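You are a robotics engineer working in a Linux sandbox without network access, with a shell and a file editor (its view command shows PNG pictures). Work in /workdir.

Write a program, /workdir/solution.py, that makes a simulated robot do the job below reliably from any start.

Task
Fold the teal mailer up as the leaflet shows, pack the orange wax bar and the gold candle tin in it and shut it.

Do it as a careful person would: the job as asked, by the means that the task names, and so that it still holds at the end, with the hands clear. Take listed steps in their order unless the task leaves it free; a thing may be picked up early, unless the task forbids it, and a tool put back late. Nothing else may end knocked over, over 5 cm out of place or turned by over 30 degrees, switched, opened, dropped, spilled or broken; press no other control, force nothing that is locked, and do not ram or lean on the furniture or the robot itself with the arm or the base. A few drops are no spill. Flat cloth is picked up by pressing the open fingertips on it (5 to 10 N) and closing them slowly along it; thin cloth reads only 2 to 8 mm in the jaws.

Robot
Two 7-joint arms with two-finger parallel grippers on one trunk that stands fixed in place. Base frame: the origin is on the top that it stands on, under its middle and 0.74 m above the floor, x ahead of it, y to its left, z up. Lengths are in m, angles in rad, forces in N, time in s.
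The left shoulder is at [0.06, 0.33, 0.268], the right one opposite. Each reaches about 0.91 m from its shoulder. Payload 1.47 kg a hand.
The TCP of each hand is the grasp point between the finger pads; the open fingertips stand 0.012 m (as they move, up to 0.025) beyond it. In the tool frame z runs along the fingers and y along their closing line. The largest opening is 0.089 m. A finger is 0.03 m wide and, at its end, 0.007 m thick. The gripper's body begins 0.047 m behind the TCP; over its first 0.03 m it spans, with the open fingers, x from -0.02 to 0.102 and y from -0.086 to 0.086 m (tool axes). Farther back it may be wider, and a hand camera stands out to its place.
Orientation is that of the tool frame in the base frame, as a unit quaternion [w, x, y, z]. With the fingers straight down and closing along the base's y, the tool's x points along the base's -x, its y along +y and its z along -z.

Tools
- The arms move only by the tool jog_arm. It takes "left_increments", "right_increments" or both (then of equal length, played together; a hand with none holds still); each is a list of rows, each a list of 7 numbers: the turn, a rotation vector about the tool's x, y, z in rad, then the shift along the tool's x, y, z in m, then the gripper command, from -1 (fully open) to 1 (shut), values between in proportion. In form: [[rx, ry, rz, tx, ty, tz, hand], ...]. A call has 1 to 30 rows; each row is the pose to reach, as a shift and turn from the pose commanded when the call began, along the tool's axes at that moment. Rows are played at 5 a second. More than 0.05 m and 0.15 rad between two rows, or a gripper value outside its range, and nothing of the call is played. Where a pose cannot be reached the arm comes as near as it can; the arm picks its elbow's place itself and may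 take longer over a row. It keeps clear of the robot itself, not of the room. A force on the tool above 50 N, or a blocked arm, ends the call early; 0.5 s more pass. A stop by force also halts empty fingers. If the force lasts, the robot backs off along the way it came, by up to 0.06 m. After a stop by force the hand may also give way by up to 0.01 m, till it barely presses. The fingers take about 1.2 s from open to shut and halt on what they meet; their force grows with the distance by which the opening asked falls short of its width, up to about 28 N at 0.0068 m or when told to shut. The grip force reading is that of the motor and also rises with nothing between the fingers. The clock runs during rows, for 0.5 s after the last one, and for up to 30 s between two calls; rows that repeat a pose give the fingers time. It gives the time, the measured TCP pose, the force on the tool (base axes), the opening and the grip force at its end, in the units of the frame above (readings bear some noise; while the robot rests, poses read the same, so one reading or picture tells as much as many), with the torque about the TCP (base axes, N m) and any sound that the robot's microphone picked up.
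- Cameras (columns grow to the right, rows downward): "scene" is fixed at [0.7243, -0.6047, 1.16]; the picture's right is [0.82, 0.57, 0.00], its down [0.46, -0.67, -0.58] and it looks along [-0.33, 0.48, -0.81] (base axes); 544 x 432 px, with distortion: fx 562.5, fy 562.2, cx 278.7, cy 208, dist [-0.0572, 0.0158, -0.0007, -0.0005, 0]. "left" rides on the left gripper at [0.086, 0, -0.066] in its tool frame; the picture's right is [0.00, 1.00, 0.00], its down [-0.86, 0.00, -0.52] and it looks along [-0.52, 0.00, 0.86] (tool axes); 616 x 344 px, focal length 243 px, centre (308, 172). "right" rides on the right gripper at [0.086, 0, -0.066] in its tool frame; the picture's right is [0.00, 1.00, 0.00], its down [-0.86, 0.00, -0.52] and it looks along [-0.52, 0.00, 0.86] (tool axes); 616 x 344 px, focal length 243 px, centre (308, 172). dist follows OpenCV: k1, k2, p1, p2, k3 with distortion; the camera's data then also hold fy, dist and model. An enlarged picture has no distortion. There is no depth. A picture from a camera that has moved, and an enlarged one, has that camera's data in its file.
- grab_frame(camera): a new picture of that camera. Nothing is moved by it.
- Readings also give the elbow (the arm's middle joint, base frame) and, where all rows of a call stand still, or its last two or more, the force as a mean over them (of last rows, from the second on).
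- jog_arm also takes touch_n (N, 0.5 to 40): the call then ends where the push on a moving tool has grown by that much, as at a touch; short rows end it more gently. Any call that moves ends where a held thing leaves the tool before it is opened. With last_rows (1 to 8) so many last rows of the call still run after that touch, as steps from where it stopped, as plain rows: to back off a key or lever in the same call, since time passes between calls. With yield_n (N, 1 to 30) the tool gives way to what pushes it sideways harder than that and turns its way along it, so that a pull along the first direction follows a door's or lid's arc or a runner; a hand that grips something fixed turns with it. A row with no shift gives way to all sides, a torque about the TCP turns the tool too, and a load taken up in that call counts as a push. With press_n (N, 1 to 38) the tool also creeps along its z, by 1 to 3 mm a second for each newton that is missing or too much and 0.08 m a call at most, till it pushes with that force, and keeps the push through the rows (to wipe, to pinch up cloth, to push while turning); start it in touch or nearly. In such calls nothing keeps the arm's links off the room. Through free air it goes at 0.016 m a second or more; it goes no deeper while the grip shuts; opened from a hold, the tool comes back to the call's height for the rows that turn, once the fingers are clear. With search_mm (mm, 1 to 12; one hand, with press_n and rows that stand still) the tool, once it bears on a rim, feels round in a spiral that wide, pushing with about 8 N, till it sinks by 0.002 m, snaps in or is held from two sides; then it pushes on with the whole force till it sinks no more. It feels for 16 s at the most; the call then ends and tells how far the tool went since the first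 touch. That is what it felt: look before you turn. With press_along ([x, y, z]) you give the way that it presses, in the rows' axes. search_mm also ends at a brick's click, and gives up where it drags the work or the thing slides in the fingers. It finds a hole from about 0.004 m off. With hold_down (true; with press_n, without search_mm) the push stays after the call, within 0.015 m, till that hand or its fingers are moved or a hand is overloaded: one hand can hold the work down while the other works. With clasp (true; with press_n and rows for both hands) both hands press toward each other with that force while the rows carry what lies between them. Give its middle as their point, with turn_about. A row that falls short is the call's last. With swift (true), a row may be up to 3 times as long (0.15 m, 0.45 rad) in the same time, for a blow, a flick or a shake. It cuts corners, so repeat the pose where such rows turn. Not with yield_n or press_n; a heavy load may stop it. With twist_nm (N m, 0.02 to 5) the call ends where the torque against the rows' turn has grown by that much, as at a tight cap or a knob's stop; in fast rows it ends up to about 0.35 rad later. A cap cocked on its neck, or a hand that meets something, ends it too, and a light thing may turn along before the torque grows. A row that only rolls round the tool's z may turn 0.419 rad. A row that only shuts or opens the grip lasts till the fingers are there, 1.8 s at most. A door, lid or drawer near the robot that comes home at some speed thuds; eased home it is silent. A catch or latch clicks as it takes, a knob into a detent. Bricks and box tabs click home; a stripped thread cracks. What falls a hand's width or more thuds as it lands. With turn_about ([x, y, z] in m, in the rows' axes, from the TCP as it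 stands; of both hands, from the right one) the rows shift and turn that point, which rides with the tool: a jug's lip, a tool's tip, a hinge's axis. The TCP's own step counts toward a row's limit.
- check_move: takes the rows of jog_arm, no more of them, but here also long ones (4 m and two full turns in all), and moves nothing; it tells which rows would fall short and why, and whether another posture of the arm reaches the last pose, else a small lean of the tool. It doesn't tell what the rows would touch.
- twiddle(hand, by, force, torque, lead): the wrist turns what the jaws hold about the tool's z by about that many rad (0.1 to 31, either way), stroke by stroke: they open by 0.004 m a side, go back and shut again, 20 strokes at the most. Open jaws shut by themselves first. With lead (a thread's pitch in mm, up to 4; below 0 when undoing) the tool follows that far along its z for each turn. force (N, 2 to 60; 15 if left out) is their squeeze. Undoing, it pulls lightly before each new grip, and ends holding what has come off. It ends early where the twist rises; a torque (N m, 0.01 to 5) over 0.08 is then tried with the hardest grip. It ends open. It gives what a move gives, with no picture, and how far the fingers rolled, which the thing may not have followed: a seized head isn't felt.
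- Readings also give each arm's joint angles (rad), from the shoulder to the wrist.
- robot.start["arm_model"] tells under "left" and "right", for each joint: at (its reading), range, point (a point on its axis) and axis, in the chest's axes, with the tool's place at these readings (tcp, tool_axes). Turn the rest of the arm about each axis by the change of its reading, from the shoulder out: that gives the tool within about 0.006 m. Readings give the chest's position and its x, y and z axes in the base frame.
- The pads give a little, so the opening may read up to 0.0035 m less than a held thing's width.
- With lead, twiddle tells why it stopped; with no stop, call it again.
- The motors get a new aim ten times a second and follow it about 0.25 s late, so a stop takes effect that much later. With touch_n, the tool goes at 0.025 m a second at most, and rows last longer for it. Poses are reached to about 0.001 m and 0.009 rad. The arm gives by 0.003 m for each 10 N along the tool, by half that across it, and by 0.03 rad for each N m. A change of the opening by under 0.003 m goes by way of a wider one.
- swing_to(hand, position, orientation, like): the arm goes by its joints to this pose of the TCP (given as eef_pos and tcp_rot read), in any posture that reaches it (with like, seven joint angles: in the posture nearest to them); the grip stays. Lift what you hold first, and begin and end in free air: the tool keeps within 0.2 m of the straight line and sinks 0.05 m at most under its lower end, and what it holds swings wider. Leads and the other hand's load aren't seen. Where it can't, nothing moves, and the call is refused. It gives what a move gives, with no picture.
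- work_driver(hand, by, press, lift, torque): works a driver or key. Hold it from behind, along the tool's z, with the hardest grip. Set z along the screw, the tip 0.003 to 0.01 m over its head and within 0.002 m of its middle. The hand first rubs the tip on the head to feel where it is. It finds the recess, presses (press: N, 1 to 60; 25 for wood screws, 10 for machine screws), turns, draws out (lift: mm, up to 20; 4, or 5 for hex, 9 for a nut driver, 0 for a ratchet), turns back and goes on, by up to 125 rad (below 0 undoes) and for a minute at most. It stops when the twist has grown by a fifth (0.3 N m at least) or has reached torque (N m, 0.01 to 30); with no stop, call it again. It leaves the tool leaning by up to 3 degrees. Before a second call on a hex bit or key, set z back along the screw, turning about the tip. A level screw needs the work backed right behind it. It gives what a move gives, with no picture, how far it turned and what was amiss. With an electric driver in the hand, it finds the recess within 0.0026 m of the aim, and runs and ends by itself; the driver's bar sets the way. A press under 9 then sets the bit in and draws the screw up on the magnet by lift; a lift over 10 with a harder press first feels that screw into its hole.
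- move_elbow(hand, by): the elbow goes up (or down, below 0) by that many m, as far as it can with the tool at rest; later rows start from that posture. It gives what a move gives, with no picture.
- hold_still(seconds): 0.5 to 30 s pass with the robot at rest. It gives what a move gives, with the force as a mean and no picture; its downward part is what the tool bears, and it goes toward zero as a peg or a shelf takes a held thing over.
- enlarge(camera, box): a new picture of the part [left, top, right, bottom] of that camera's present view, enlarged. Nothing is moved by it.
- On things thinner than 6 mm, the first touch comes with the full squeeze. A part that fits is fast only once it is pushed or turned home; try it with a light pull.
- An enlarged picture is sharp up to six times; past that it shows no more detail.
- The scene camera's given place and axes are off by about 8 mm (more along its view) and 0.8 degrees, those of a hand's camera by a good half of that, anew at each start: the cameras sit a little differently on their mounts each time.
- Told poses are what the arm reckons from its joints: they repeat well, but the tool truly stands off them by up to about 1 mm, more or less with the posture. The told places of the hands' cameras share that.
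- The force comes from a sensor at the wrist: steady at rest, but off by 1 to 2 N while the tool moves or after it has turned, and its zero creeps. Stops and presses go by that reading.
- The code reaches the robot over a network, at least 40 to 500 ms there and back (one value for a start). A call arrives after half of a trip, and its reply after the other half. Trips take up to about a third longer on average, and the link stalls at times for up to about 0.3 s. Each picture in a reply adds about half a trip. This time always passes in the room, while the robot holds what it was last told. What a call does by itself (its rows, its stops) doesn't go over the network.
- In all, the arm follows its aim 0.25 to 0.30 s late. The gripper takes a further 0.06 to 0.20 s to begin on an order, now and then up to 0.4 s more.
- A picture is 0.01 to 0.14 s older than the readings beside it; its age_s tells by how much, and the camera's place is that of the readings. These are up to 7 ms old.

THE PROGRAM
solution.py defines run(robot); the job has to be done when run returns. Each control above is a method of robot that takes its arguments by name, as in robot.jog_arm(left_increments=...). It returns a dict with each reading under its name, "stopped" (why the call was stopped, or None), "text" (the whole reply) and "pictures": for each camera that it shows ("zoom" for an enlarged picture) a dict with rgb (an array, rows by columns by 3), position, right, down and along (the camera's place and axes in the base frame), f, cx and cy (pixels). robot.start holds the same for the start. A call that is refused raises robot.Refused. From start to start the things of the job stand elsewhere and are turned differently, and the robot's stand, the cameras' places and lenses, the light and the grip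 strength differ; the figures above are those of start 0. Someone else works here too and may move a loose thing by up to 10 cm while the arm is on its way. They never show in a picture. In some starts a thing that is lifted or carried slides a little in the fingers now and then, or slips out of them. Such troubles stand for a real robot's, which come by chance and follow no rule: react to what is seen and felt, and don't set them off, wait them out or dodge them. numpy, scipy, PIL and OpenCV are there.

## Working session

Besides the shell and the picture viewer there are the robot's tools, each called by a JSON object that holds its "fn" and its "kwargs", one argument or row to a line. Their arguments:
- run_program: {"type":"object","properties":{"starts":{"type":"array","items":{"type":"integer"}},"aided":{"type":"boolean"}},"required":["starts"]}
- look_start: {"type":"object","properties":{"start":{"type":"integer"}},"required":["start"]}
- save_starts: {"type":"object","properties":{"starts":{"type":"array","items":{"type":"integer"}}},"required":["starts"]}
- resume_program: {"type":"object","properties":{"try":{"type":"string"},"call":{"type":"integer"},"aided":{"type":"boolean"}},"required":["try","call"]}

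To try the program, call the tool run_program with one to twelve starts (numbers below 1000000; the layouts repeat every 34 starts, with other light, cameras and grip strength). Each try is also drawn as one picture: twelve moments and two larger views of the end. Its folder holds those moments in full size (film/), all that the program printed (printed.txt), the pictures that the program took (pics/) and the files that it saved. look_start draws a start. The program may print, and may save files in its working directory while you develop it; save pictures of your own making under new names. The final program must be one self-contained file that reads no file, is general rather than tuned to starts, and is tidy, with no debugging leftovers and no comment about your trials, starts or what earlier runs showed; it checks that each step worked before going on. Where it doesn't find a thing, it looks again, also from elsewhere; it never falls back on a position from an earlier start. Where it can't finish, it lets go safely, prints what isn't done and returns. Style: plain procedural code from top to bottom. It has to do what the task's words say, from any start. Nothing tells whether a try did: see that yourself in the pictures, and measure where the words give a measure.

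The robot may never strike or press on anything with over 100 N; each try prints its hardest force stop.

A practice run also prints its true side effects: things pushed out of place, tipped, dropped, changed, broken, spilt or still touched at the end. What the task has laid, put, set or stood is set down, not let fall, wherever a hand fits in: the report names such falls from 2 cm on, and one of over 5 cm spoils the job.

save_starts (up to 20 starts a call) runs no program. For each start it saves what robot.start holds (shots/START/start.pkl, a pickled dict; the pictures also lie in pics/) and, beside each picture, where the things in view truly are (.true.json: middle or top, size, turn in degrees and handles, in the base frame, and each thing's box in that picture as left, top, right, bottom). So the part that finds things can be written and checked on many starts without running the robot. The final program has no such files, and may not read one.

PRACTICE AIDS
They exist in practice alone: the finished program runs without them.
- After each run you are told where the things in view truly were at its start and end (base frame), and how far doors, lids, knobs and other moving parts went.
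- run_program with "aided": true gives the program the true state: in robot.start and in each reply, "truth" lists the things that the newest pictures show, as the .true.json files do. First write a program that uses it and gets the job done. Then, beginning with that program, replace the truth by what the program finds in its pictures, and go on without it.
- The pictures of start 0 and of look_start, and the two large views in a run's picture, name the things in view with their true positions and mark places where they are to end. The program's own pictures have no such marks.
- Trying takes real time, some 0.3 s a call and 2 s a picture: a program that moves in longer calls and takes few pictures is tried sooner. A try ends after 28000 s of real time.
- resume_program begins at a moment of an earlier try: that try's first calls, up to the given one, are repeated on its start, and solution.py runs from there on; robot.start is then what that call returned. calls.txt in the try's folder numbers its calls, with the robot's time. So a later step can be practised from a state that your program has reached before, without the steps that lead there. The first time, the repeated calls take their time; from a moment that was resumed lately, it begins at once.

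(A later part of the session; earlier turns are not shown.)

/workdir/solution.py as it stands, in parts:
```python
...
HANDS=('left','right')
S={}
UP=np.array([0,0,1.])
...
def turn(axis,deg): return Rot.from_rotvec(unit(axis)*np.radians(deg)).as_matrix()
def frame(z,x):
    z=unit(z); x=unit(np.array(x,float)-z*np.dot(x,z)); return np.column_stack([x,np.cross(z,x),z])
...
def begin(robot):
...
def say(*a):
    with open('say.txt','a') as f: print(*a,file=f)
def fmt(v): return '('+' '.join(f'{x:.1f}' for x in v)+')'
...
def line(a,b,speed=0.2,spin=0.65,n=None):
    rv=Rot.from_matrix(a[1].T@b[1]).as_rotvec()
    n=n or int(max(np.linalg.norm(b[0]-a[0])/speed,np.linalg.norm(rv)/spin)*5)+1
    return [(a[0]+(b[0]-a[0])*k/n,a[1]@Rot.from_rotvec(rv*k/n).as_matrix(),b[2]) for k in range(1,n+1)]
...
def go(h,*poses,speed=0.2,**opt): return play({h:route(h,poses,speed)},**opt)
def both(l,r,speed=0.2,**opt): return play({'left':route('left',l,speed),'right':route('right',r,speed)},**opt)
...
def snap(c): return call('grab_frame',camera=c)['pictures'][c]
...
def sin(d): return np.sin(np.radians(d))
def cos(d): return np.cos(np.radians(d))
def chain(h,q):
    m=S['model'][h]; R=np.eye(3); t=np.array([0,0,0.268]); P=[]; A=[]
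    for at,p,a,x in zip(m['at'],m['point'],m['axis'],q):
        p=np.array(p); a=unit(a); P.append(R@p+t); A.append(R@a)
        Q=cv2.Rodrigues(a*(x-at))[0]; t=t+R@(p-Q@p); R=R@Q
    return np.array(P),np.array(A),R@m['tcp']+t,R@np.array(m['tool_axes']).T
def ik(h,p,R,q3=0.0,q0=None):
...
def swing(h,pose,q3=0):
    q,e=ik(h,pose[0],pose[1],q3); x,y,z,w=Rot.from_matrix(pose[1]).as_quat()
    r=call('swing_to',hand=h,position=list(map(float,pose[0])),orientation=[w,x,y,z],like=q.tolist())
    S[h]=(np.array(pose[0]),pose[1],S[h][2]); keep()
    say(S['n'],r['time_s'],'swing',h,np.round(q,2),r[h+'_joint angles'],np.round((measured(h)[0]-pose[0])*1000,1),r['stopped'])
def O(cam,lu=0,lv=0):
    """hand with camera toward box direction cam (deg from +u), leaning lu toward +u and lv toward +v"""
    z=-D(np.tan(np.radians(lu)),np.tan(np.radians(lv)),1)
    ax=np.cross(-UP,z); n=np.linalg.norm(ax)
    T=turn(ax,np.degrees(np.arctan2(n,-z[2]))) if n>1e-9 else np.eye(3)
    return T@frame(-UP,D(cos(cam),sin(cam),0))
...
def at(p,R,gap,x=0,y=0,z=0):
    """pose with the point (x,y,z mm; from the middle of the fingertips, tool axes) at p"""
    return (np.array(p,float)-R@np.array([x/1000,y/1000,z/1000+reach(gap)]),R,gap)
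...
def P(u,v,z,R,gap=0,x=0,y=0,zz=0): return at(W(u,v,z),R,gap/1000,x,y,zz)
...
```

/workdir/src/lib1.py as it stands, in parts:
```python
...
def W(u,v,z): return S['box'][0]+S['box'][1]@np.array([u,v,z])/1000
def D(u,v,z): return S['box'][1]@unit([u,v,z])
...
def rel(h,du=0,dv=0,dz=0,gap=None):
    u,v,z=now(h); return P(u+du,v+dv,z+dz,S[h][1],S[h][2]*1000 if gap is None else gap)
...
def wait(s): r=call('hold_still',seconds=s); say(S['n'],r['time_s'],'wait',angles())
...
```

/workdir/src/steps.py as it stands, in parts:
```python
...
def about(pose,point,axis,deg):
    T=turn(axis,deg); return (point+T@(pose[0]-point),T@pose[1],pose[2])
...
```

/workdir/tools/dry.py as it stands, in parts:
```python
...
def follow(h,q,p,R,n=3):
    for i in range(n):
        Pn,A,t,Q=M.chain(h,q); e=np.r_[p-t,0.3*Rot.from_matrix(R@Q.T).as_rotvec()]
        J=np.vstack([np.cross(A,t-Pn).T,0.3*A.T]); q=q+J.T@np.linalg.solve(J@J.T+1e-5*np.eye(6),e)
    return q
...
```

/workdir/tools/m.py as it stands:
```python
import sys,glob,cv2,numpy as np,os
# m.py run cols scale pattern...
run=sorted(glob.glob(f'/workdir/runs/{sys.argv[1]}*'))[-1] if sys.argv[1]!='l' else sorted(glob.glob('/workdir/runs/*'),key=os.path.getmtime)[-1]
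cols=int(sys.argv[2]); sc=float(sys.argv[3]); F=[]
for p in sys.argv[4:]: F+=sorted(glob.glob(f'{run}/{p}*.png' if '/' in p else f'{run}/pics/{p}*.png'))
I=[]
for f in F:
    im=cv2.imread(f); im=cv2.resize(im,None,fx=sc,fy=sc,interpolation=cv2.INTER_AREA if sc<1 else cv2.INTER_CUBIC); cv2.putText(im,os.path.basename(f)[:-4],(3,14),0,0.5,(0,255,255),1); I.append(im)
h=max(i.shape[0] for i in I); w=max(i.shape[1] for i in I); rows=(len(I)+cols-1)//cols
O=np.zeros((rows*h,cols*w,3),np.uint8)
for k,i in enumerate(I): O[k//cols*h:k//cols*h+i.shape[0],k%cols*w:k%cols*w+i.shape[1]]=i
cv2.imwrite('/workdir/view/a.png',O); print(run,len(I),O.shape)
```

```bash
cd /workdir && cat >> src/steps.py <<'E'
def clearance(h,q):
    J,A,t,Q=chain(h,q); base=J[0,:2]
    pts=[(J[3]+(J[4]-J[3])*k,0.06) for k in (0,.33,.66,1)]+[(t-Q[:,2]*d,0.05) for d in (0.08,0.16,0.25)]
    pts+=[(t+Q@[0.093,0,-0.078],0.035),(t+Q@[0,0.065,-0.05],0.02),(t+Q@[0,-0.065,-0.05],0.02),(t+Q@[-0.04,0,-0.1],0.025)]
    mast=min(np.hypot(p[0]-np.clip(p[0],0,0.04),p[1])-r-0.045 for p,r in pts)
    own=min(np.linalg.norm(p[:2]-base)-r-0.063 for p,r in pts[3:])
    wall=min(0.47-abs(p[1])-r for p,r in pts)
    return mast,own,wall
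def grasps(h,c,yaw,round_):
    out=[]
    for a in (range(0,360,20) if round_ else [yaw+k+d for k in (0,180) for d in (0,-15,15,-30,30)]):
        off=0 if round_ else abs((a-yaw+90)%180-90)
        for lean in (14,22,30):
            d=np.array([cos(a),sin(a),0]); R=frame(-(d*sin(lean)+UP*cos(lean)),d)
            pose=at([c[0],c[1],0.002+0.015*sin(lean)],R,0.054 if round_ else 0.042)
            for q3 in (0,0.5,-0.5):
                q,e=ik(h,pose[0],R,q3); lim=np.array(S['model'][h]['range'])
                if e>1e-3 or (q<lim[:,0]+0.12).any() or (q>lim[:,1]-0.12).any() or q[5]<0.3: continue
                cl=clearance(h,q)
                out.append((off/30+lean/30+abs(q3)+max(0,0.03-min(cl))*100+0.1*abs(q[6])+max(0,q[3]-2.7)*3,a,lean,q3,pose,q,cl))
    return sorted(out,key=lambda g:g[0])
def pack(h,name,u):
    t=S['truth'][name]; w=t['size'][1]
    G=grasps(h,t['centre'],t['yaw'],'tin' in name)
    cost,a,lean,q3,(p,R,g),q,cl=G[0]; say(name,cost,a,lean,q3,fmt(q),np.array(cl))
    above=p-R[:,2]*0.07+UP*0.03
    swing(h,(above,R,0.085),q3); snap(h)
    go(h,(above,R,0.085),(p,R,0.085),speed=0.12); go(h,(p,R,0)); go(h,(above,R,0)); snap(h)
    swing(h,(np.array([0.38,0.15,0.16]),O(-90,0,-lean),0))
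    Q=O(-90,-np.sign(u)*7,-lean); z=3+2+15*sin(lean)+w*500*sin(7)
    def put(dz,gap): return P(u-np.sign(u)*dz*0.12,4-dz*0.3,z+dz,Q,w*1000)[:2]+(gap,)
    go(h,P(u,-60,130,Q),put(85,0),put(10,0)); go(h,put(0,0),speed=0.04); snap(h)
    go(h,put(0,w+0.01)); go(h,put(85,w+0.01),P(u,-60,130,Q,64)); snap(h)
    go(h,(np.array([0.38,0.15,0.16]),O(-90,0,-lean),0.085))
E
cat > src/e18.py <<'E'
def run(robot):
    begin(robot)
    S['show']='F B lid lw rw tk'
    S['truth'].setdefault('gold candle tin',dict(centre=[0.239,0.288,0.01],size=[.054,.054,.02],yaw=0))
    S['truth'].setdefault('orange wax bar',dict(centre=[0.118,0.197,0.01],size=[.09,.042,.017],yaw=-126))
    both([(np.array([0.38,0.15,0.16]),O(-90,0,-14),0.085)],[P(-220,-70,200,O(-150))])
    pack('left','orange wax bar',-32); pack('left','gold candle tin',32)
E
tools/b e18 036 131; python tools/dry.py 036 131; grep -E 'orange|gold' /tmp/dry/say.txt
python - <<'E'
import json
exec(open('/workdir/solution.py').read())
for s in range(34):
    T={}
    for c in ('scene','left','right'):
        for t in json.load(open(f'/workdir/shots/{s}/pics/000_{c}.true.json'))['things']: T[t['name']]=t
    for n in ('orange wax bar','gold candle tin'):
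        if n in T and s!=18 and np.hypot(T[n]['centre'][0]-.06,T[n]['centre'][1]-.33)<0.21:
            G=grasps('left',T[n]['centre'],T[n]['yaw'],'tin' in n)
            g=G[0] if G else None
            print(s,n[-3:],T[n]['centre'][:2],T[n]['yaw'],len(G),g and (round(g[0],1),g[1:4],fmt(g[5]),fmt(np.array(g[6])*1000)))
E
```

```text
1 l (0.1 -0.1 0.3 2.3 0.2 1.1 0.4) J6min 0.66 step 0.16 
1 r (0.4 -0.5 -0.2 2.5 -0.1 1.1 1.3) J6min 0.92 step 0.15 
2 l swing (1.9 -0.7 -0.5 2.8 -0.4 1.3 0.0)
3 l (1.9 -0.4 -0.6 3.0 -0.5 0.9 0.0) J6min 0.89 step 0.11 LIMIT [4]
4 l (1.9 -0.4 -0.6 3.0 -0.5 0.9 0.0) J6min 0.89 step 0.00 LIMIT [4]
5 l (1.9 -0.7 -0.5 2.8 -0.4 1.3 0.0) J6min 0.89 step 0.17 LIMIT [4]
6 l swing (0.4 0.0 0.0 2.2 0.2 1.3 0.3)
7 l (0.7 0.5 0.2 2.0 0.4 0.9 0.6) J6min 0.88 step 0.10 
8 l (0.7 0.5 0.2 2.0 0.4 0.9 0.6) J6min 0.86 step 0.01 
9 l (0.7 0.5 0.2 2.0 0.4 0.9 0.6) J6min 0.86 step 0.00 
10 l (0.6 0.4 0.2 1.7 0.3 1.2 0.6) J6min 0.86 step 0.10 
11 l (0.4 0.0 0.0 2.2 0.2 1.3 0.3) J6min 1.21 step 0.10 
12 l swing (0.3 -0.2 0.0 2.6 -0.0 1.3 -0.0)
13 l (0.3 -0.0 -0.0 2.8 -0.0 0.9 -0.0) J6min 0.94 step 0.08 
14 l (0.3 -0.0 -0.0 2.8 -0.0 0.9 -0.0) J6min 0.94 step 0.00 
15 l (0.3 -0.2 0.0 2.6 -0.0 1.3 -0.0) J6min 0.94 step 0.12 
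16 l swing (0.4 0.1 0.0 2.1 0.2 1.4 0.3)
17 l (0.6 0.5 0.1 1.9 0.2 1.2 0.7) J6min 1.19 step 0.13 
18 l (0.6 0.5 0.2 1.9 0.2 1.2 0.7) J6min 1.16 step 0.01 
19 l (0.6 0.5 0.2 1.9 0.2 1.2 0.7) J6min 1.16 step 0.00 
20 l (0.6 0.5 0.1 1.6 0.2 1.5 0.7) J6min 1.16 step 0.08 
21 l (0.4 0.1 0.0 2.1 0.2 1.4 0.3) J6min 1.43 step 0.13 
orange wax bar 4.412808014740085 -96 22 -0.5 (1.7 -0.4 -0.5 3.0 -0.4 0.9 -0.0) [0.0181 0.0487 0.02  ]
gold candle tin 1.1825773801784254 340 30 0 (0.3 -0.0 0.0 2.8 -0.0 0.9 -0.0) [0.2193 0.1215 0.0916]
1 bar [0.212, 0.272] -130.0 14 (np.float64(2.0), (50.0, 30, 0), '(-0.1 -0.3 0.0 3.0 0.5 0.8 0.4)', '(222.7 43.5 43.2)')
3 bar [0.259, 0.335] -96.0 31 (np.float64(2.3), (-81.0, 30, 0), '(0.4 -0.2 0.0 3.0 -0.6 0.8 -0.5)', '(206.6 63.6 76.7)')
3 tin [0.138, 0.22] 99.0 18 (np.float64(1.7), (300, 30, 0), '(1.0 -0.2 0.0 2.9 -0.0 0.9 -0.0)', '(99.9 72.6 78.7)')
4 bar [0.176, 0.265] -58.0 13 (np.float64(1.8), (-58.0, 30, 0), '(0.7 -0.2 0.0 3.0 -0.2 0.9 -0.1)', '(153.9 67.1 71.7)')
5 bar [0.118, 0.197] -126.0 10 (np.float64(4.4), (-96.0, 22, -0.5), '(1.7 -0.4 -0.5 3.0 -0.4 0.9 -0.0)', '(18.1 48.7 20.0)')
5 tin [0.239, 0.288] 115.0 58 (np.float64(1.2), (340, 30, 0), '(0.3 -0.0 0.0 2.8 -0.0 0.9 -0.0)', '(219.3 121.5 91.6)')
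6 bar [0.055, 0.193] -69.0 19 (np.float64(2.3), (-54.0, 30, 0), '(1.3 -0.2 0.0 3.0 0.2 0.9 0.2)', '(31.0 63.0 66.1)')
7 bar [0.062, 0.224] -45.0 4 (np.float64(3.0), (-60.0, 30, 0.5), '(0.9 -0.4 0.5 3.0 0.4 1.0 -0.0)', '(44.0 40.4 51.7)')
7 tin [0.222, 0.341] 115.0 39 (np.float64(1.4), (0, 30, 0), '(-0.0 -0.1 0.0 2.8 -0.0 0.9 -0.0)', '(229.1 100.3 44.0)')
8 tin [0.23, 0.331] -83.0 42 (np.float64(1.3), (0, 30, 0), '(-0.0 -0.1 0.0 2.8 -0.0 0.9 -0.0)', '(229.1 107.9 54.0)')
9 bar [0.116, 0.17] 42.0 17 (np.float64(3.5), (12.0, 30, 0.5), '(0.3 -0.3 0.5 3.0 0.8 0.9 0.3)', '(104.6 35.5 88.9)')
10 tin [0.101, 0.129] -174.0 77 (np.float64(1.7), (0, 30, 0), '(1.0 -0.2 0.0 2.9 0.6 0.8 0.4)', '(51.2 73.3 84.2)')
11 bar [0.221, 0.314] -111.0 13 (np.float64(2.7), (39.0, 22, 0), '(-0.1 -0.3 0.0 3.0 0.3 0.8 0.3)', '(219.5 51.5 41.5)')
11 tin [0.005, 0.158] -2.0 54 (np.float64(1.8), (180, 30, 0), '(2.3 -0.2 0.0 3.0 -0.5 0.8 -0.4)', '(33.0 57.5 73.8)')
12 tin [0.103, 0.135] 157.0 70 (np.float64(1.4), (340, 30, 0), '(1.0 -0.1 0.0 2.8 0.4 0.9 0.3)', '(31.7 93.6 102.8)')
13 bar [0.078, 0.227] -34.0 3 (np.float64(3.0), (-64.0, 30, 0), '(1.3 -0.3 0.0 3.0 0.1 0.9 0.1)', '(47.9 42.0 43.7)')
14 bar [0.199, 0.263] 49.0 9 (np.float64(2.4), (34.0, 30, 0), '(0.0 -0.2 0.0 3.0 0.4 0.9 0.3)', '(225.8 50.3 79.2)')
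15 bar [0.076, 0.148] -159.0 21 (np.float64(2.9), (-9.0, 30, 0), '(1.0 -0.2 0.0 3.0 0.6 0.8 0.4)', '(34.8 55.5 68.3)')
16 bar [0.237, 0.28] -28.0 42 (np.float64(1.2), (-28.0, 30, 0), '(0.4 -0.0 0.0 2.8 -0.1 0.9 -0.1)', '(211.8 121.8 94.3)')
17 bar [0.157, 0.147] -35.0 45 (np.float64(1.0), (-35.0, 30, 0), '(0.9 0.0 0.0 2.7 0.2 0.9 0.2)', '(66.7 140.2 123.7)')
17 tin [0.177, 0.261] 143.0 18 (np.float64(1.7), (320, 30, 0), '(0.6 -0.2 0.0 2.9 -0.1 0.9 -0.0)', '(159.6 73.2 79.4)')
19 bar [0.078, 0.135] -4.0 29 (np.float64(1.8), (-4.0, 30, 0), '(1.0 -0.2 0.0 3.0 0.6 0.8 0.5)', '(32.5 62.4 72.6)')
19 tin [0.173, 0.179] -96.0 64 (np.float64(1.1), (300, 30, 0), '(1.0 -0.0 0.0 2.7 -0.0 0.9 -0.0)', '(84.2 126.2 118.7)')
20 bar [0.185, 0.208] -46.0 32 (np.float64(1.3), (-46.0, 30, 0), '(0.8 -0.1 0.0 2.8 -0.0 0.9 -0.0)', '(119.2 113.4 104.5)')
21 tin [0.097, 0.196] -45.0 23 (np.float64(1.7), (300, 30, 0), '(1.2 -0.2 0.0 2.9 0.1 0.9 0.1)', '(52.5 75.7 80.9)')
22 bar [0.145, 0.141] -72.0 45 (np.float64(1.0), (-72.0, 30, 0), '(1.2 0.0 0.0 2.7 -0.0 1.0 -0.0)', '(36.8 145.8 136.6)')
24 bar [0.218, 0.345] 177.0 30 (np.float64(1.4), (357.0, 30, 0), '(-0.0 -0.1 0.0 2.8 -0.1 0.9 -0.0)', '(228.1 97.0 42.0)')
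24 tin [0.204, 0.224] 43.0 52 (np.float64(1.2), (320, 30, 0), '(0.7 -0.0 0.0 2.8 -0.0 0.9 -0.0)', '(147.7 116.6 103.9)')
26 tin [0.085, 0.177] -107.0 36 (np.float64(1.5), (300, 30, 0), '(1.3 -0.1 0.0 2.9 0.1 0.9 0.1)', '(32.6 90.5 93.6)')
27 bar [0.063, 0.193] 125.0 15 (np.float64(1.8), (305.0, 30, 0), '(1.3 -0.2 0.0 3.0 0.2 0.9 0.2)', '(34.8 68.1 69.2)')
28 bar [0.171, 0.291] -64.0 7 (np.float64(2.4), (-49.0, 30, 0), '(0.6 -0.3 0.0 3.0 -0.2 0.9 -0.1)', '(179.7 51.7 63.7)')
29 bar [0.216, 0.284] 167.0 30 (np.float64(1.4), (347.0, 30, 0), '(0.3 -0.1 0.0 2.8 0.0 0.9 0.0)', '(219.9 101.3 86.2)')
31 bar [0.159, 0.237] 5.0 10 (np.float64(1.9), (5.0, 30, 0), '(0.4 -0.3 0.0 3.0 0.3 0.9 0.2)', '(173.4 49.4 70.6)')
32 bar [0.12, 0.139] 64.0 40 (np.float64(4.1), (274.0, 14, 0), '(1.3 -0.3 0.0 3.0 -0.1 0.7 -0.1)', '(11.4 67.5 57.4)')
33 bar [0.051, 0.126] 146.0 40 (np.float64(4.8), (326.0, 14, 0), '(1.5 -0.3 0.0 3.0 0.3 0.6 0.6)', '(-2.9 49.3 40.1)')
```

{"fn": "resume_program", "kwargs": {
  "try": "036_start5",
  "call": 131,
  "aided": true
}}

```text
start 5: the program ran to its end; ended at 314 s after 23 calls; force stops 1, the hardest at 57 N; side effects: post candle is still touched; picture: runs/037_start5/film.png
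truly, at the start (base frame, m): teal mailer middle [0.247, -0.039, 0.002], turned 86.0 degrees; orange wax bar middle [0.118, 0.197, 0.009], turned -126.0 degrees; teal mailer inside top [0.243, -0.039, 0.003], turned 86.0 degrees; gold candle tin middle [0.239, 0.288, 0.01], turned 115.0 degrees; teal mailer front wall middle [0.335, -0.045, 0.002], turned to 0.0 degrees (shut 90.0, open 0.0); teal mailer left front ear middle [0.326, -0.165, 0.002], turned to -0.0 degrees (shut 90.0, open 0.0); teal mailer right front ear middle [0.342, 0.075, 0.002], turned to -0.0 degrees (shut 90.0, open 0.0); teal mailer left outer wall middle [0.239, -0.169, 0.002], turned to 0.0 degrees (shut 90.0, open 0.0); teal mailer left wall top middle [0.236, -0.204, 0.002], turned to 0.0 degrees (shut 90.0, open 0.0); teal mailer right outer wall middle [0.256, 0.09, 0.002], turned to -0.0 degrees (shut 90.0, open 0.0); teal mailer left inner wall middle [0.234, -0.238, 0.002], turned to 0.0 degrees (shut 90.0, open 0.0); teal mailer right wall top middle [0.258, 0.125, 0.002], turned to 0.0 degrees (shut 90.0, open 0.0); teal mailer back wall middle [0.159, -0.034, 0.002], turned to -0.0 degrees (shut 90.0, open 0.0); teal mailer right inner wall middle [0.26, 0.159, 0.002], turned to 0.0 degrees (shut 90.0, open 0.0); teal mailer left back ear middle [0.153, -0.153, 0.002], turned to 0.0 degrees (shut 90.0, open 0.0); teal mailer right back ear middle [0.169, 0.086, 0.002], turned to 0.0 degrees (shut 90.0, open 0.0)
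truly, at the end (base frame, m): teal mailer middle [0.308, -0.044, 0.002], turned 101.0 degrees; orange wax bar middle [0.118, 0.197, 0.009], turned -126.0 degrees; gold candle tin middle [0.341, -0.032, 0.078], turned 132.0 degrees; teal mailer front wall middle [0.365, -0.033, 0.033], turned to 87.3 degrees (shut 90.0, open 0.0); teal mailer lid middle [0.247, -0.055, 0.119], turned to 2.8 degrees (shut 90.0, open 0.0); teal mailer left wall top middle [0.326, -0.137, 0.065], turned to 85.6 degrees (shut 90.0, open 0.0); teal mailer left inner wall middle [0.325, -0.133, 0.034], turned to 93.7 degrees (shut 90.0, open 0.0); teal mailer back wall middle [0.25, -0.055, 0.033], turned to 86.1 degrees (shut 90.0, open 0.0); teal mailer left outer wall middle [0.327, -0.14, 0.033], turned to 89.5 degrees (shut 90.0, open 0.0); teal mailer tuck flap middle [0.246, -0.055, 0.202], turned to 0.8 degrees (shut 90.0, open 0.0); teal mailer right lid wing middle [0.226, 0.053, 0.12], turned to -0.7 degrees (shut 90.0, open 0.0); teal mailer left lid wing middle [0.268, -0.163, 0.12], turned to 0.0 degrees (shut 90.0, open 0.0); thumb nut middle [0.293, -0.515, 0.008], turned -90.0 degrees; vent pipe middle [0.208, -0.522, 0.039], turned -90.0 degrees; pipe rack middle [0.208, -0.55, 0.01], turned 90.0 degrees
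truly, parts that move: teal mailer front wall turns from 90 (shut) to 0 (open) degrees: 0 at the start, 0 to 90 on the way, 87.3 at the end; teal mailer left front ear turns from 90 (shut) to 0 (open) degrees: -0 at the start, -0 to 90 on the way, 89.5 at the end; teal mailer right front ear turns from 90 (shut) to 0 (open) degrees: -0 at the start, -0 to -0 on the way, -0 at the end; teal mailer left outer wall turns from 90 (shut) to 0 (open) degrees: 0 at the start, 0 to 90.4 on the way, 89.5 at the end; teal mailer left wall top turns from 90 (shut) to 0 (open) degrees: 0 at the start, 0 to 85.6 on the way, 85.6 at the end; teal mailer right outer wall turns from 90 (shut) to 0 (open) degrees: -0 at the start, -0 to 89.6 on the way, 89.6 at the end; teal mailer left inner wall turns from 90 (shut) to 0 (open) degrees: 0 at the start, 0 to 109.5 on the way, 93.7 at the end; teal mailer right wall top turns from 90 (shut) to 0 (open) degrees: 0 at the start, 0 to 83.7 on the way, 83.7 at the end
```

```bash
cd /workdir && tools/s 240;  python tools/m.py l 4 0.6 '*left'
```

```text
/workdir/runs/037_start5
02:29:13
132 280.1  l e(-0.1 1.0 -0.8) r e(-1.2 0.3 -0.8) Fl(-0.7 1.0 -0.9) Fr(3.1 -1.6 -0.8) | F=90 B=85 lid=4 M320,-51,2 90  
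orange wax bar 4.412808014740085 -96 22 -0.5 (1.7 -0.4 -0.5 3.0 -0.4 0.9 -0.0) [0.0181 0.0487 0.02  ]
133 282.9 swing left [ 1.88 -0.66 -0.5   2.84 -0.36  1.32  0.02] [1.241, -0.463, -0.159, 2.676, -0.175, 1.248, 0.119] [ 77.2 -26.4  27.1] stopped (left hand): the arm was blocked; the commanded pose is now the measured one
135 285.1  l e(-30.5 -74.5 26.5) r(-48.0 -119.0 583.4) Fl(-0.9 1.1 -0.3) Fr(3.6 -1.7 -0.4) | F=90 B=85 lid=4 M296,-38,2 104  
136 287.2  l e(-30.2 -74.5 25.6) r(-48.0 -119.0 583.4) Fl(-0.5 1.0 -0.5) Fr(3.5 -1.5 -0.5) | F=90 B=85 lid=4 M296,-38,2 104  
137 288.6  l e(-26.9 -76.8 27.4) r(-52.6 -119.8 581.6) Fl(-0.2 0.9 -0.7) Fr(3.5 -1.4 -0.7) | F=90 B=85 lid=4 M296,-38,2 104  ['the left forearm leant on something, up to 9 N']
139 290.6 swing left [0.42 0.02 0.   2.19 0.16 1.28 0.35] [0.522, 0.023, -0.106, 2.194, 0.164, 1.283, 0.344] [ 0.4  0.4 -0.3] None
140 293.4  l e(0.0 0.1 0.1) Fl(-0.3 1.1 -0.9) Fr(3.2 -1.5 -0.7) | F=90 B=85 lid=4 M296,-38,2 104  
141 294.6  l e(-0.1 0.3 0.0) Fl(-0.5 1.1 -1.0) Fr(3.3 -1.5 -0.6) | F=90 B=85 lid=4 M296,-38,2 104  
143 296.6  l e(0.3 -0.1 0.0) Fl(-0.3 1.6 -0.9) Fr(3.3 -1.6 -0.7) | F=90 B=85 lid=4 M299,-44,2 103  
144 298.4  l e(0.5 0.2 -0.5) Fl(-0.5 1.1 -1.3) Fr(3.4 -1.5 -0.9) | F=90 B=85 lid=4 M299,-44,2 103  
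146 301.4  l e(-0.5 -0.4 -0.5) Fl(-0.4 1.2 -1.0) Fr(3.4 -1.5 -0.9) | F=90 B=85 lid=4 M299,-44,2 103  
gold candle tin 1.1825773801784254 340 30 0 (0.3 -0.0 0.0 2.8 -0.0 0.9 -0.0) [0.2193 0.1215 0.0916]
147 303.4 swing left [ 0.29 -0.2   0.    2.58 -0.03  1.28 -0.05] [0.318, -0.192, -0.035, 2.574, -0.037, 1.283, -0.042] [ 0.5 -0.1 -0.2] None
149 305.6  l e(-0.9 -1.3 -0.0) Fl(-0.6 1.1 -0.8) Fr(3.4 -1.5 -0.9) | F=90 B=85 lid=4 M299,-44,2 103  
150 308.5  l e(-0.0 0.1 -0.1) g53.7 Fl(-0.3 1.6 -0.7) Fr(3.4 -1.5 -0.8) | F=90 B=85 lid=4 M299,-44,2 103  
151 309.8  l e(0.3 0.0 -0.1) g53.7 Fl(-0.6 1.5 -1.9) Fr(3.5 -1.6 -0.7) | F=90 B=85 lid=4 M299,-44,2 103  
153 311.6 swing left [0.39 0.13 0.   2.08 0.19 1.43 0.31] [0.356, 0.131, 0.038, 2.079, 0.187, 1.422, 0.319] [ 0.2 -0.2  0. ] None
154 314.3  l e(-0.6 -3.7 18.1) g53.7 Fl(5.0 7.4 -5.7) Fr(3.3 -1.6 -1.3) | F=87 B=86 lid=3 M308,-44,2 101 stopped in row 9 (left hand): the force on the tool passed its limit at 57 N (the readings are from after the stop) 
/workdir/runs/037_start5 6 (412, 1480, 3)
```

View /workdir/view/a.png

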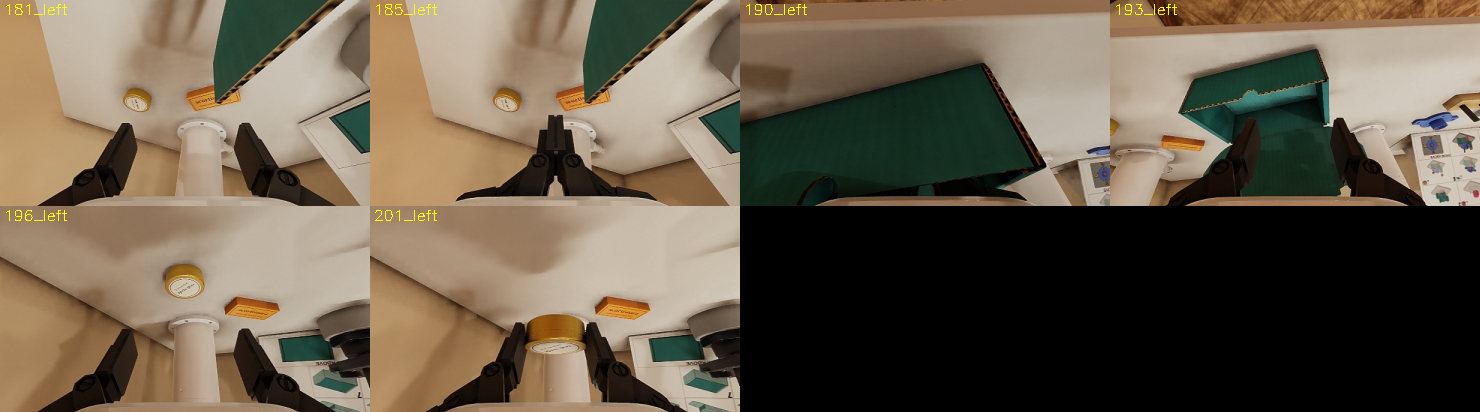

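```bash
cd /workdir && ls runs/037_start5/film; python tools/m.py l 2 1.2 'film/02*' 'film/03*'; python - <<'E'
exec(open('/workdir/solution.py').read())
J,A,t,Q=chain('left',[1.241, -0.463, -0.159, 2.676, -0.175, 1.248, 0.119]); print(J,t,A[5])
E
```

```text
00_261s.png
01_261s.png
02_275s.png
03_275s.png
04_275s.png
05_291s.png
06_291s.png
07_308s.png
08_308s.png
09_308s.png
10_314s.png
11_314s.png
/workdir/runs/037_start5 2 (480, 1536, 3)
[[0.06   0.33   0.268 ]
 [0.06   0.33   0.268 ]
 [0.0177 0.4538 0.5302]
 [0.0405 0.4126 0.5534]
 [0.1769 0.123  0.409 ]
 [0.1769 0.123  0.409 ]
 [0.1992 0.0875 0.2931]] [0.1912 0.1356 0.1514] [0.9313 0.3577 0.0689]
```

View /workdir/view/a.png

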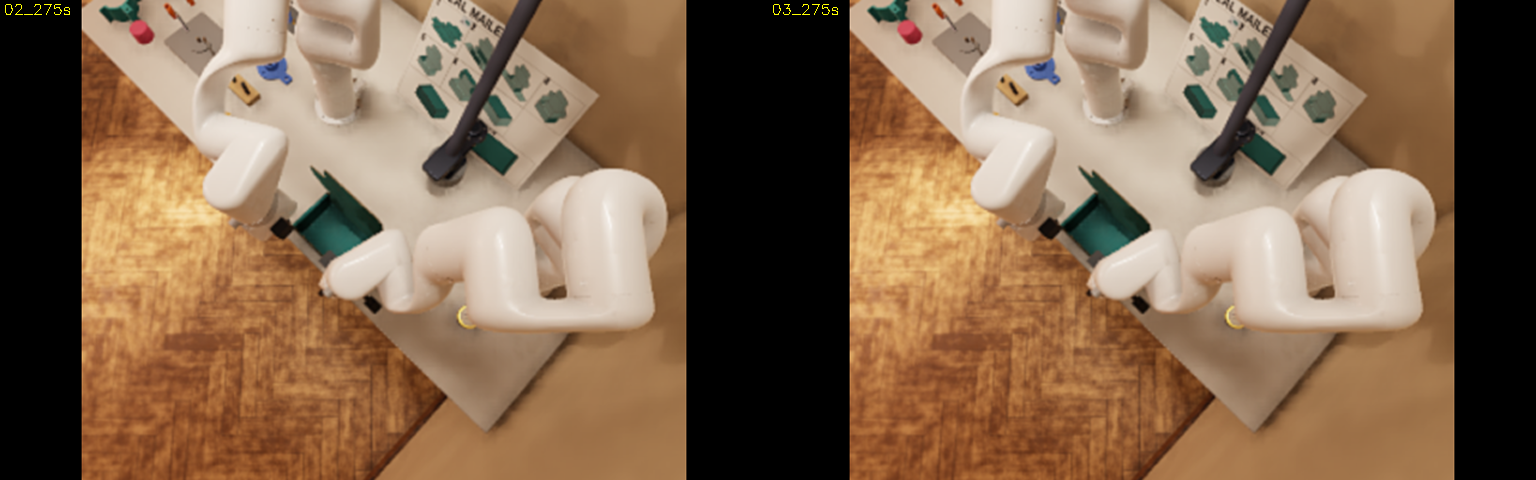

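```bash
cd /workdir && python - <<'E'
s=open('src/steps.py').read()
s=s[:s.index('def clearance')]+'''def follow(h,q,p,R):
    for i in range(2):
        J,A,t,Q=chain(h,q); e=np.r_[p-t,0.3*cv2.Rodrigues(R@Q.T)[0][:,0]]
        M=np.vstack([np.cross(A,t-J).T,0.3*A.T]); q=q+M.T@np.linalg.solve(M@M.T+1e-5*np.eye(6),e)
    return q,np.abs(e).max()
def clearance(h,q,others=()):
    J,A,t,Q=chain(h,q); back=J[4]+A[4]*((J[3]-J[4])@A[4])
    elbow=[(J[2],0.06)]+[(p+A[3]*k,0.06) for p in (J[3],back) for k in (-0.085,0.085)]
    arm=[(back+(J[4]-back)*k,0.055) for k in (0.25,0.5,0.75,1)]+[((J[1]+J[2])/2,0.06)]
    hand=[(t-Q[:,2]*d,0.05) for d in (0.09,0.16,0.25)]+[(t+Q@[0.093,0,-0.078],0.033),(t+Q@[0,0.07,-0.05],0.018),(t+Q@[0,-0.07,-0.05],0.018),(t+Q@[-0.04,0,-0.1],0.025)]
    mast=min(min(np.hypot(p[0],p[1])-0.025,np.linalg.norm(p-[0.02,0,np.clip(p[2],0,0.14)])-0.065)-r for p,r in elbow+arm+hand)
    own=min(np.linalg.norm(p-[0.06,y,np.clip(p[2],0,0.27)])-r-0.085 for p,r in hand for y in (0.33,-0.33))
    wall=min(0.48-p[1]-r for p,r in elbow+arm+hand)
    lim=np.array(S['model'][h]['range']); joint=min((q-lim[:,0]).min(),(lim[:,1]-q).min(),q[5])*0.2-0.02
    c,B=S['box']; box=min(np.linalg.norm(x-np.clip(x,lo,hi))-r for p,r in arm+hand for x in [B.T@(p-c)] for lo,hi in (([-.14,.055,0],[.14,.07,.23]),([-.1,-.06,0],[.1,.06,.066])))
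    other=min([np.linalg.norm(p-o)-r-0.028 for p,r in hand for o in others]+[1])
    return np.array([mast,own,wall,joint,box,other])
def stage(lean=15): return P(200,-5,100,O(-90,0,-lean),85)
def grasps(c,yaw,round_,others=(),hands=HANDS):
    out=[]
    for h in hands:
      st=stage(); q0=ik(h,st[0],st[1],0)[0]
      for a in (range(0,360,20) if round_ else [yaw+k+d for k in (0,180) for d in (0,-15,15,-30,30)]):
        off=0 if round_ else abs((a-yaw+90)%180-90)
        if cos(a)<-0.8: continue
        for lean in (12,20,28):
            d=np.array([cos(a),sin(a),0]); R=frame(-(d*sin(lean)+UP*cos(lean)),d)
            pose=at([c[0],c[1],0.002+0.015*sin(lean)],R,0.054 if round_ else 0.042)
            above=(pose[0]+UP*0.04+d*0.02,R,0.085); q=q0; cl=np.ones(6)
            for p,Q,g in line(st,above,n=8)+line(above,pose,n=1):
                q,e=follow(h,q,p,Q); cl=np.minimum(cl,clearance(h,q,others))
                if e>0.02: cl[3]=-1
                if cl.min()<-0.03: break
            out.append((off/30+max(0,0.03-min(cl))*100+0.1*abs(q[6]),h,a,lean,pose,above,q,cl))
    return sorted(out,key=lambda g:g[0])
'''
open('src/steps.py','w').write(s)
E
tools/b e18 036 131
cat > tools/gr.py <<'E'
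import json,time
exec(open('/workdir/solution.py').read())
for s in range(34):
    T={}
    for c in ('scene','left','right'):
        for t in json.load(open(f'/workdir/shots/{s}/pics/000_{c}.true.json'))['things']: T[t['name']]=t
    S['box']=(np.array([T['teal mailer']['centre'][0]+0.09,-0.17,0]),turn(UP,90))
    for n in ('orange wax bar','gold candle tin'):
        if n in T and s!=18:
            t=time.time(); G=grasps(T[n]['centre'],T[n]['yaw'],'tin' in n)
            b=[[g for g in G if g[1]==h][0] for h in HANDS]
            if b[0][0]>1.2: print(s,n[-3:],T[n]['centre'][:2],T[n]['yaw'],*[(round(float(g[0]),1),g[2:4],fmt(g[7][:5]*1000)) for g in b])
print(time.time()-t)
E
python tools/gr.py
```

```text
1 bar [0.212, 0.272] -130.0 (6.5, (-130.0, 20), '(99.9 61.0 -34.9 20.9 30.6)') (1.5, (20.0, 28), '(25.8 58.5 106.6 126.0 61.3)')
3 bar [0.259, 0.335] -96.0 (5.5, (-66.0, 28), '(125.2 55.9 -14.8 31.8 49.6)') (3.0, (-66.0, 28), '(11.4 56.0 130.1 80.0 49.6)')
3 tin [0.138, 0.22] 99.0 (1.7, (300, 28), '(73.9 46.7 12.8 20.6 18.5)') (1.0, (340, 28), '(21.1 41.9 187.8 126.8 33.6)')
4 bar [0.176, 0.265] -58.0 (3.8, (-58.0, 28), '(123.0 43.3 -7.5 14.8 25.8)') (1.2, (-28.0, 28), '(29.1 45.7 151.4 129.0 35.3)')
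5 bar [0.118, 0.197] -126.0 (4.3, (-96.0, 28), '(-2.7 55.2 4.4 21.9 4.2)') (6.1, (-96.0, 20), '(2.2 39.2 262.7 -18.4 6.5)')
5 tin [0.239, 0.288] 115.0 (2.4, (320, 28), '(124.2 93.7 6.1 48.6 45.9)') (0.1, (0, 28), '(42.5 95.3 104.1 178.1 53.8)')
6 bar [0.055, 0.193] -69.0 (3.0, (-69.0, 28), '(5.4 48.2 -0.1 20.1 2.9)') (3.5, (-39.0, 20), '(12.7 11.6 230.5 53.7 6.8)')
7 bar [0.062, 0.224] -45.0 (6.5, (135.0, 12), '(121.0 91.2 -33.8 22.5 50.0)') (2.7, (-45.0, 28), '(4.5 8.0 213.0 44.6 14.4)')
7 tin [0.222, 0.341] 115.0 (5.1, (340, 28), '(129.2 72.6 -21.2 35.8 55.6)') (0.6, (340, 28), '(24.9 72.7 66.8 177.8 55.6)')
8 tin [0.23, 0.331] -83.0 (4.4, (340, 28), '(126.7 80.7 -14.3 41.8 53.4)') (0.1, (340, 28), '(30.7 80.7 76.8 182.3 53.4)')
9 bar [0.116, 0.17] 42.0 (7.0, (222.0, 20), '(-39.8 69.4 -30.5 24.9 -17.6)') (3.1, (12.0, 28), '(23.1 10.1 212.2 176.1 31.7)')
10 tin [0.101, 0.129] -174.0 (2.3, (0, 28), '(46.1 47.8 7.8 23.9 8.2)') (1.3, (60, 12), '(17.4 19.7 203.9 146.6 22.5)')
11 bar [0.221, 0.314] -111.0 (6.7, (84.0, 28), '(147.1 97.3 -31.0 42.5 73.5)') (6.6, (-81.0, 28), '(-23.8 11.9 163.5 29.0 45.3)')
11 tin [0.005, 0.158] -2.0 (5.7, (320, 28), '(-26.3 37.9 -3.4 20.3 -1.4)') (3.2, (0, 20), '(4.6 -0.5 234.0 104.9 11.4)')
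12 tin [0.103, 0.135] 157.0 (2.5, (340, 28), '(24.6 68.9 35.5 40.1 5.4)') (1.0, (20, 28), '(25.1 25.2 242.8 176.0 20.6)')
13 bar [0.078, 0.227] -34.0 (6.3, (-49.0, 28), '(50.9 14.6 -27.8 -4.1 17.8)') (2.8, (-34.0, 28), '(3.0 4.3 196.3 77.9 22.8)')
14 bar [0.199, 0.263] 49.0 (6.3, (229.0, 20), '(87.3 61.3 -32.8 20.7 28.3)') (1.6, (19.0, 28), '(25.2 46.3 115.3 172.3 59.0)')
15 bar [0.076, 0.148] -159.0 (4.2, (-9.0, 28), '(25.1 30.1 -1.4 13.7 0.8)') (2.7, (21.0, 12), '(16.2 3.7 236.0 122.6 7.4)')
16 bar [0.237, 0.28] -28.0 (2.8, (-28.0, 28), '(129.2 96.2 2.4 53.5 56.2)') (0.1, (-28.0, 28), '(40.6 96.2 136.4 156.4 56.2)')
17 bar [0.157, 0.147] -35.0 (2.6, (-5.0, 28), '(98.3 77.1 23.0 45.4 14.3)') (2.7, (-5.0, 28), '(47.9 77.1 248.3 149.4 14.3)')
17 tin [0.177, 0.261] 143.0 (3.2, (300, 28), '(126.9 45.3 -1.9 15.7 22.0)') (0.1, (0, 28), '(35.1 45.1 131.0 196.9 40.2)')
19 bar [0.078, 0.135] -4.0 (2.9, (-19.0, 28), '(6.0 55.1 19.4 30.7 19.8)') (1.0, (-4.0, 28), '(20.9 36.9 259.6 131.8 28.9)')
21 tin [0.097, 0.196] -45.0 (2.3, (300, 28), '(34.6 50.3 12.7 22.4 7.5)') (1.5, (340, 28), '(15.9 19.3 211.8 109.8 21.6)')
22 bar [0.145, 0.141] -72.0 (2.9, (-72.0, 12), '(27.3 83.9 2.9 17.7 1.1)') (3.1, (78.0, 12), '(14.4 9.4 176.8 160.2 49.2)')
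24 bar [0.218, 0.345] 177.0 (5.8, (342.0, 28), '(128.3 69.8 -22.9 34.1 54.5)') (1.3, (342.0, 28), '(23.7 69.8 61.1 174.6 54.5)')
26 tin [0.085, 0.177] -107.0 (2.7, (320, 28), '(24.9 51.4 17.2 23.5 3.5)') (2.1, (340, 28), '(21.4 24.6 230.8 102.2 10.2)')
27 bar [0.063, 0.193] 125.0 (3.2, (305.0, 28), '(18.5 45.6 -1.6 16.1 3.9)') (2.9, (320.0, 20), '(12.5 17.2 231.6 53.9 7.5)')
28 bar [0.171, 0.291] -64.0 (6.6, (-64.0, 20), '(111.5 72.7 -35.8 29.9 42.2)') (3.0, (-34.0, 28), '(11.2 29.8 132.3 121.6 49.4)')
29 bar [0.216, 0.284] 167.0 (4.1, (332.0, 28), '(124.4 75.0 -6.0 39.3 48.1)') (0.1, (347.0, 28), '(38.0 75.4 117.6 182.8 51.1)')
29 tin [0.279, 0.361] -87.0 (3.0, (340, 28), '(127.6 128.5 -0.2 73.0 60.3)') (0.2, (320, 28), '(33.9 101.7 69.1 170.3 56.1)')
31 bar [0.159, 0.237] 5.0 (5.2, (-25.0, 28), '(122.8 47.6 -12.0 19.8 33.0)') (0.5, (5.0, 28), '(32.4 26.0 150.5 184.9 44.4)')
31 tin [0.295, 0.328] -140.0 (1.7, (320, 28), '(125.1 126.3 13.5 75.9 55.8)') (0.1, (340, 28), '(53.9 145.8 79.9 143.3 59.9)')
32 bar [0.12, 0.139] 64.0 (5.0, (274.0, 12), '(11.4 77.2 -9.7 12.4 -6.3)') (1.4, (64.0, 12), '(16.2 20.3 189.3 154.1 27.7)')
33 bar [0.051, 0.126] 146.0 (4.8, (356.0, 28), '(-1.9 36.9 -7.9 12.8 6.7)') (4.3, (356.0, 28), '(-2.0 36.9 268.6 120.5 6.7)')
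0.28789329528808594
```

```bash
cd /workdir && cat >> src/steps.py <<'E'
def corner(p,n,R):
    m=R.T@S['box'][1]@np.array(n,float)
    return P(*p,R,0,-15*np.clip(m[0]/0.25,-1,1),-7*np.clip(m[1]/0.25,-1,1))
def hold_flap(h,s):
    R=O(90+90*s,-s*15); u=-40*s
    go(h,P(u-s*40,0,260,R,50),P(u-s*15,60,255,R,50),P(u,60,192,R,50)); go(h,P(u,60,192,R,0))
def wing(h,s,goal=140):
    def push(w): return corner((s*(87.2+42*cos(w)+1.5*sin(w)),60.5-42*sin(w)+1.5*cos(w),130),(s*sin(w),cos(w),0),O(90-90*s,s*15,np.interp(w,[30,120],[0,-22])))
    R=push(0)[1]
    go(h,P(s*185,0,160,R),P(s*185,95,135,R),push(-35))
    go(h,*[push(w) for w in range(-20,goal+1,10)],speed=0.1); wait(5)
    go(h,*[push(w) for w in range(goal-10,69,-10)],P(s*150,-10,150,push(70)[1]))
def crease_flap(h,goal=100):
    p=S[h]; f=lambda a: about(p,W(0,60,174.5),D(1,0,0),a)
    go(h,*[f(a) for a in range(10,51,10)]); go(h,*[f(a) for a in range(60,goal+1,10)]); wait(4)
    go(h,*[f(a) for a in range(goal-10,54,-10)])
    p,R,g=S[h]; go(h,(p,R,0.03)); go(h,(p-R[:,2]*0.06,R,0.03))
def cup(e,phi,u=10,gap=46):
    T=np.array([61.5-110.4*cos(e),64+110.4*sin(e)]); d=phi-e; r=np.interp(e,[20,60],[30,41])
    A=T+r*np.array([-cos(d),-sin(d)])+1.5*np.array([-sin(d),cos(d)])
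    R=O(0,8,np.interp(e,[30,60,88],[-21,-6,12]))
    return P(u,*A,R,gap,0,-gap/2*np.sign(R[:,1]@D(0,1,0)))
E
cat > src/e18.py <<'E'
def run(robot):
    begin(robot)
    S['show']='F B lid lw rw tk'
    go('left',P(170,-40,190,O(0,15)))
    hold_flap('right',1); wing('left',1)
    go('right',rel('right',gap=40)); go('right',rel('right',du=-15,dz=60),P(-170,0,240,O(180,-15)))
    go('left',P(150,-10,260,O(0,15)))
    hold_flap('left',-1); wing('right',-1)
    go('right',P(-200,0,170,O(180,-10)))
    crease_flap('left'); snap('left'); snap('right')
    go('left',P(30,-10,270,O(0,8)),P(10,50,250,cup(88,40)[1],46),cup(88,40)); snap('left')
    for e,phi in ((85,60),(75,75),(68,90),(60,100),(50,108)): go('left',cup(e,phi),speed=0.06); snap('left')
E
tools/b e18 036 131; python tools/dry.py 036 131
```

```text
1 l (0.1 -0.5 0.3 2.5 0.5 1.0 1.7) J6min 0.66 step 0.12 
2 r (0.6 -0.7 0.2 2.7 0.4 1.0 2.1) J6min 0.92 step 0.14 
3 r (0.6 -0.7 0.1 2.7 0.4 1.0 2.1) J6min 0.98 step 0.01 
4 l (0.4 -0.7 0.6 2.8 0.7 0.9 2.0) J6min 0.86 step 0.15 
5 l (0.2 -0.1 0.5 2.4 0.5 1.0 1.9) J6min 0.82 step 0.07 
7 l (0.1 -0.3 0.4 2.5 0.5 1.0 1.7) J6min 0.92 step 0.07 
8 r (0.6 -0.7 0.1 2.7 0.4 1.0 2.1) J6min 0.99 step 0.00 
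9 r (0.4 -0.8 -0.2 2.6 0.1 1.2 1.8) J6min 0.99 step 0.11 
10 l (0.1 -0.6 0.4 2.4 0.5 1.2 1.8) J6min 1.01 step 0.11 
11 l (0.2 -0.5 0.7 2.5 0.6 0.9 2.1) J6min 0.93 step 0.11 
12 l (0.2 -0.5 0.7 2.5 0.6 0.9 2.1) J6min 0.93 step 0.01 
13 r (0.6 -1.0 0.0 3.0 0.3 1.0 2.0) J6min 0.99 step 0.21 LIMIT [4]
14 r (0.6 -0.2 -0.2 2.5 0.4 1.1 1.8) J6min 0.91 step 0.09 LIMIT [4]
16 r (0.5 -0.5 -0.2 2.6 0.2 1.1 1.7) J6min 0.97 step 0.07 
17 r (0.4 -0.7 -0.2 2.8 0.0 1.1 1.8) J6min 1.05 step 0.14 
18 l (0.1 0.2 0.5 2.0 0.6 1.5 2.1) J6min 0.93 step 0.08 
19 l (0.1 0.9 0.5 1.7 0.7 2.0 2.3) J6min 1.51 step 0.08 
21 l (0.1 0.4 0.5 1.9 0.6 1.6 2.1) J6min 1.62 step 0.08 
22 l (0.1 0.4 0.5 1.9 0.6 1.6 2.1) J6min 1.62 step 0.00 
23 l (0.0 0.5 0.5 1.7 0.5 1.8 2.2) J6min 1.62 step 0.10 
24 l (0.2 -0.5 0.8 2.4 0.3 0.8 2.4) J6min 0.82 step 0.12 
25 l (0.2 -0.4 0.8 2.4 0.3 0.8 2.4) J6min 0.79 step 0.04 
26 l (0.1 -0.2 0.8 2.4 0.3 0.8 2.3) J6min 0.79 step 0.06 
27 l (0.1 -0.1 0.8 2.3 0.3 0.8 2.3) J6min 0.81 step 0.06 
28 l (0.1 -0.0 0.8 2.3 0.2 0.8 2.3) J6min 0.81 step 0.06 
29 l (0.1 0.1 0.8 2.2 0.2 0.9 2.3) J6min 0.84 step 0.06 
```

```bash
cd /workdir && sed -i 's/go(h,P(s\*185,0,160,R),P(s\*185,95,135,R),push(-35))/go(h,P(s*168,0,150,R),P(s*168,90,132,R),push(-30))/' src/steps.py && tools/b e18 036 131
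```

```text
(no output)
```

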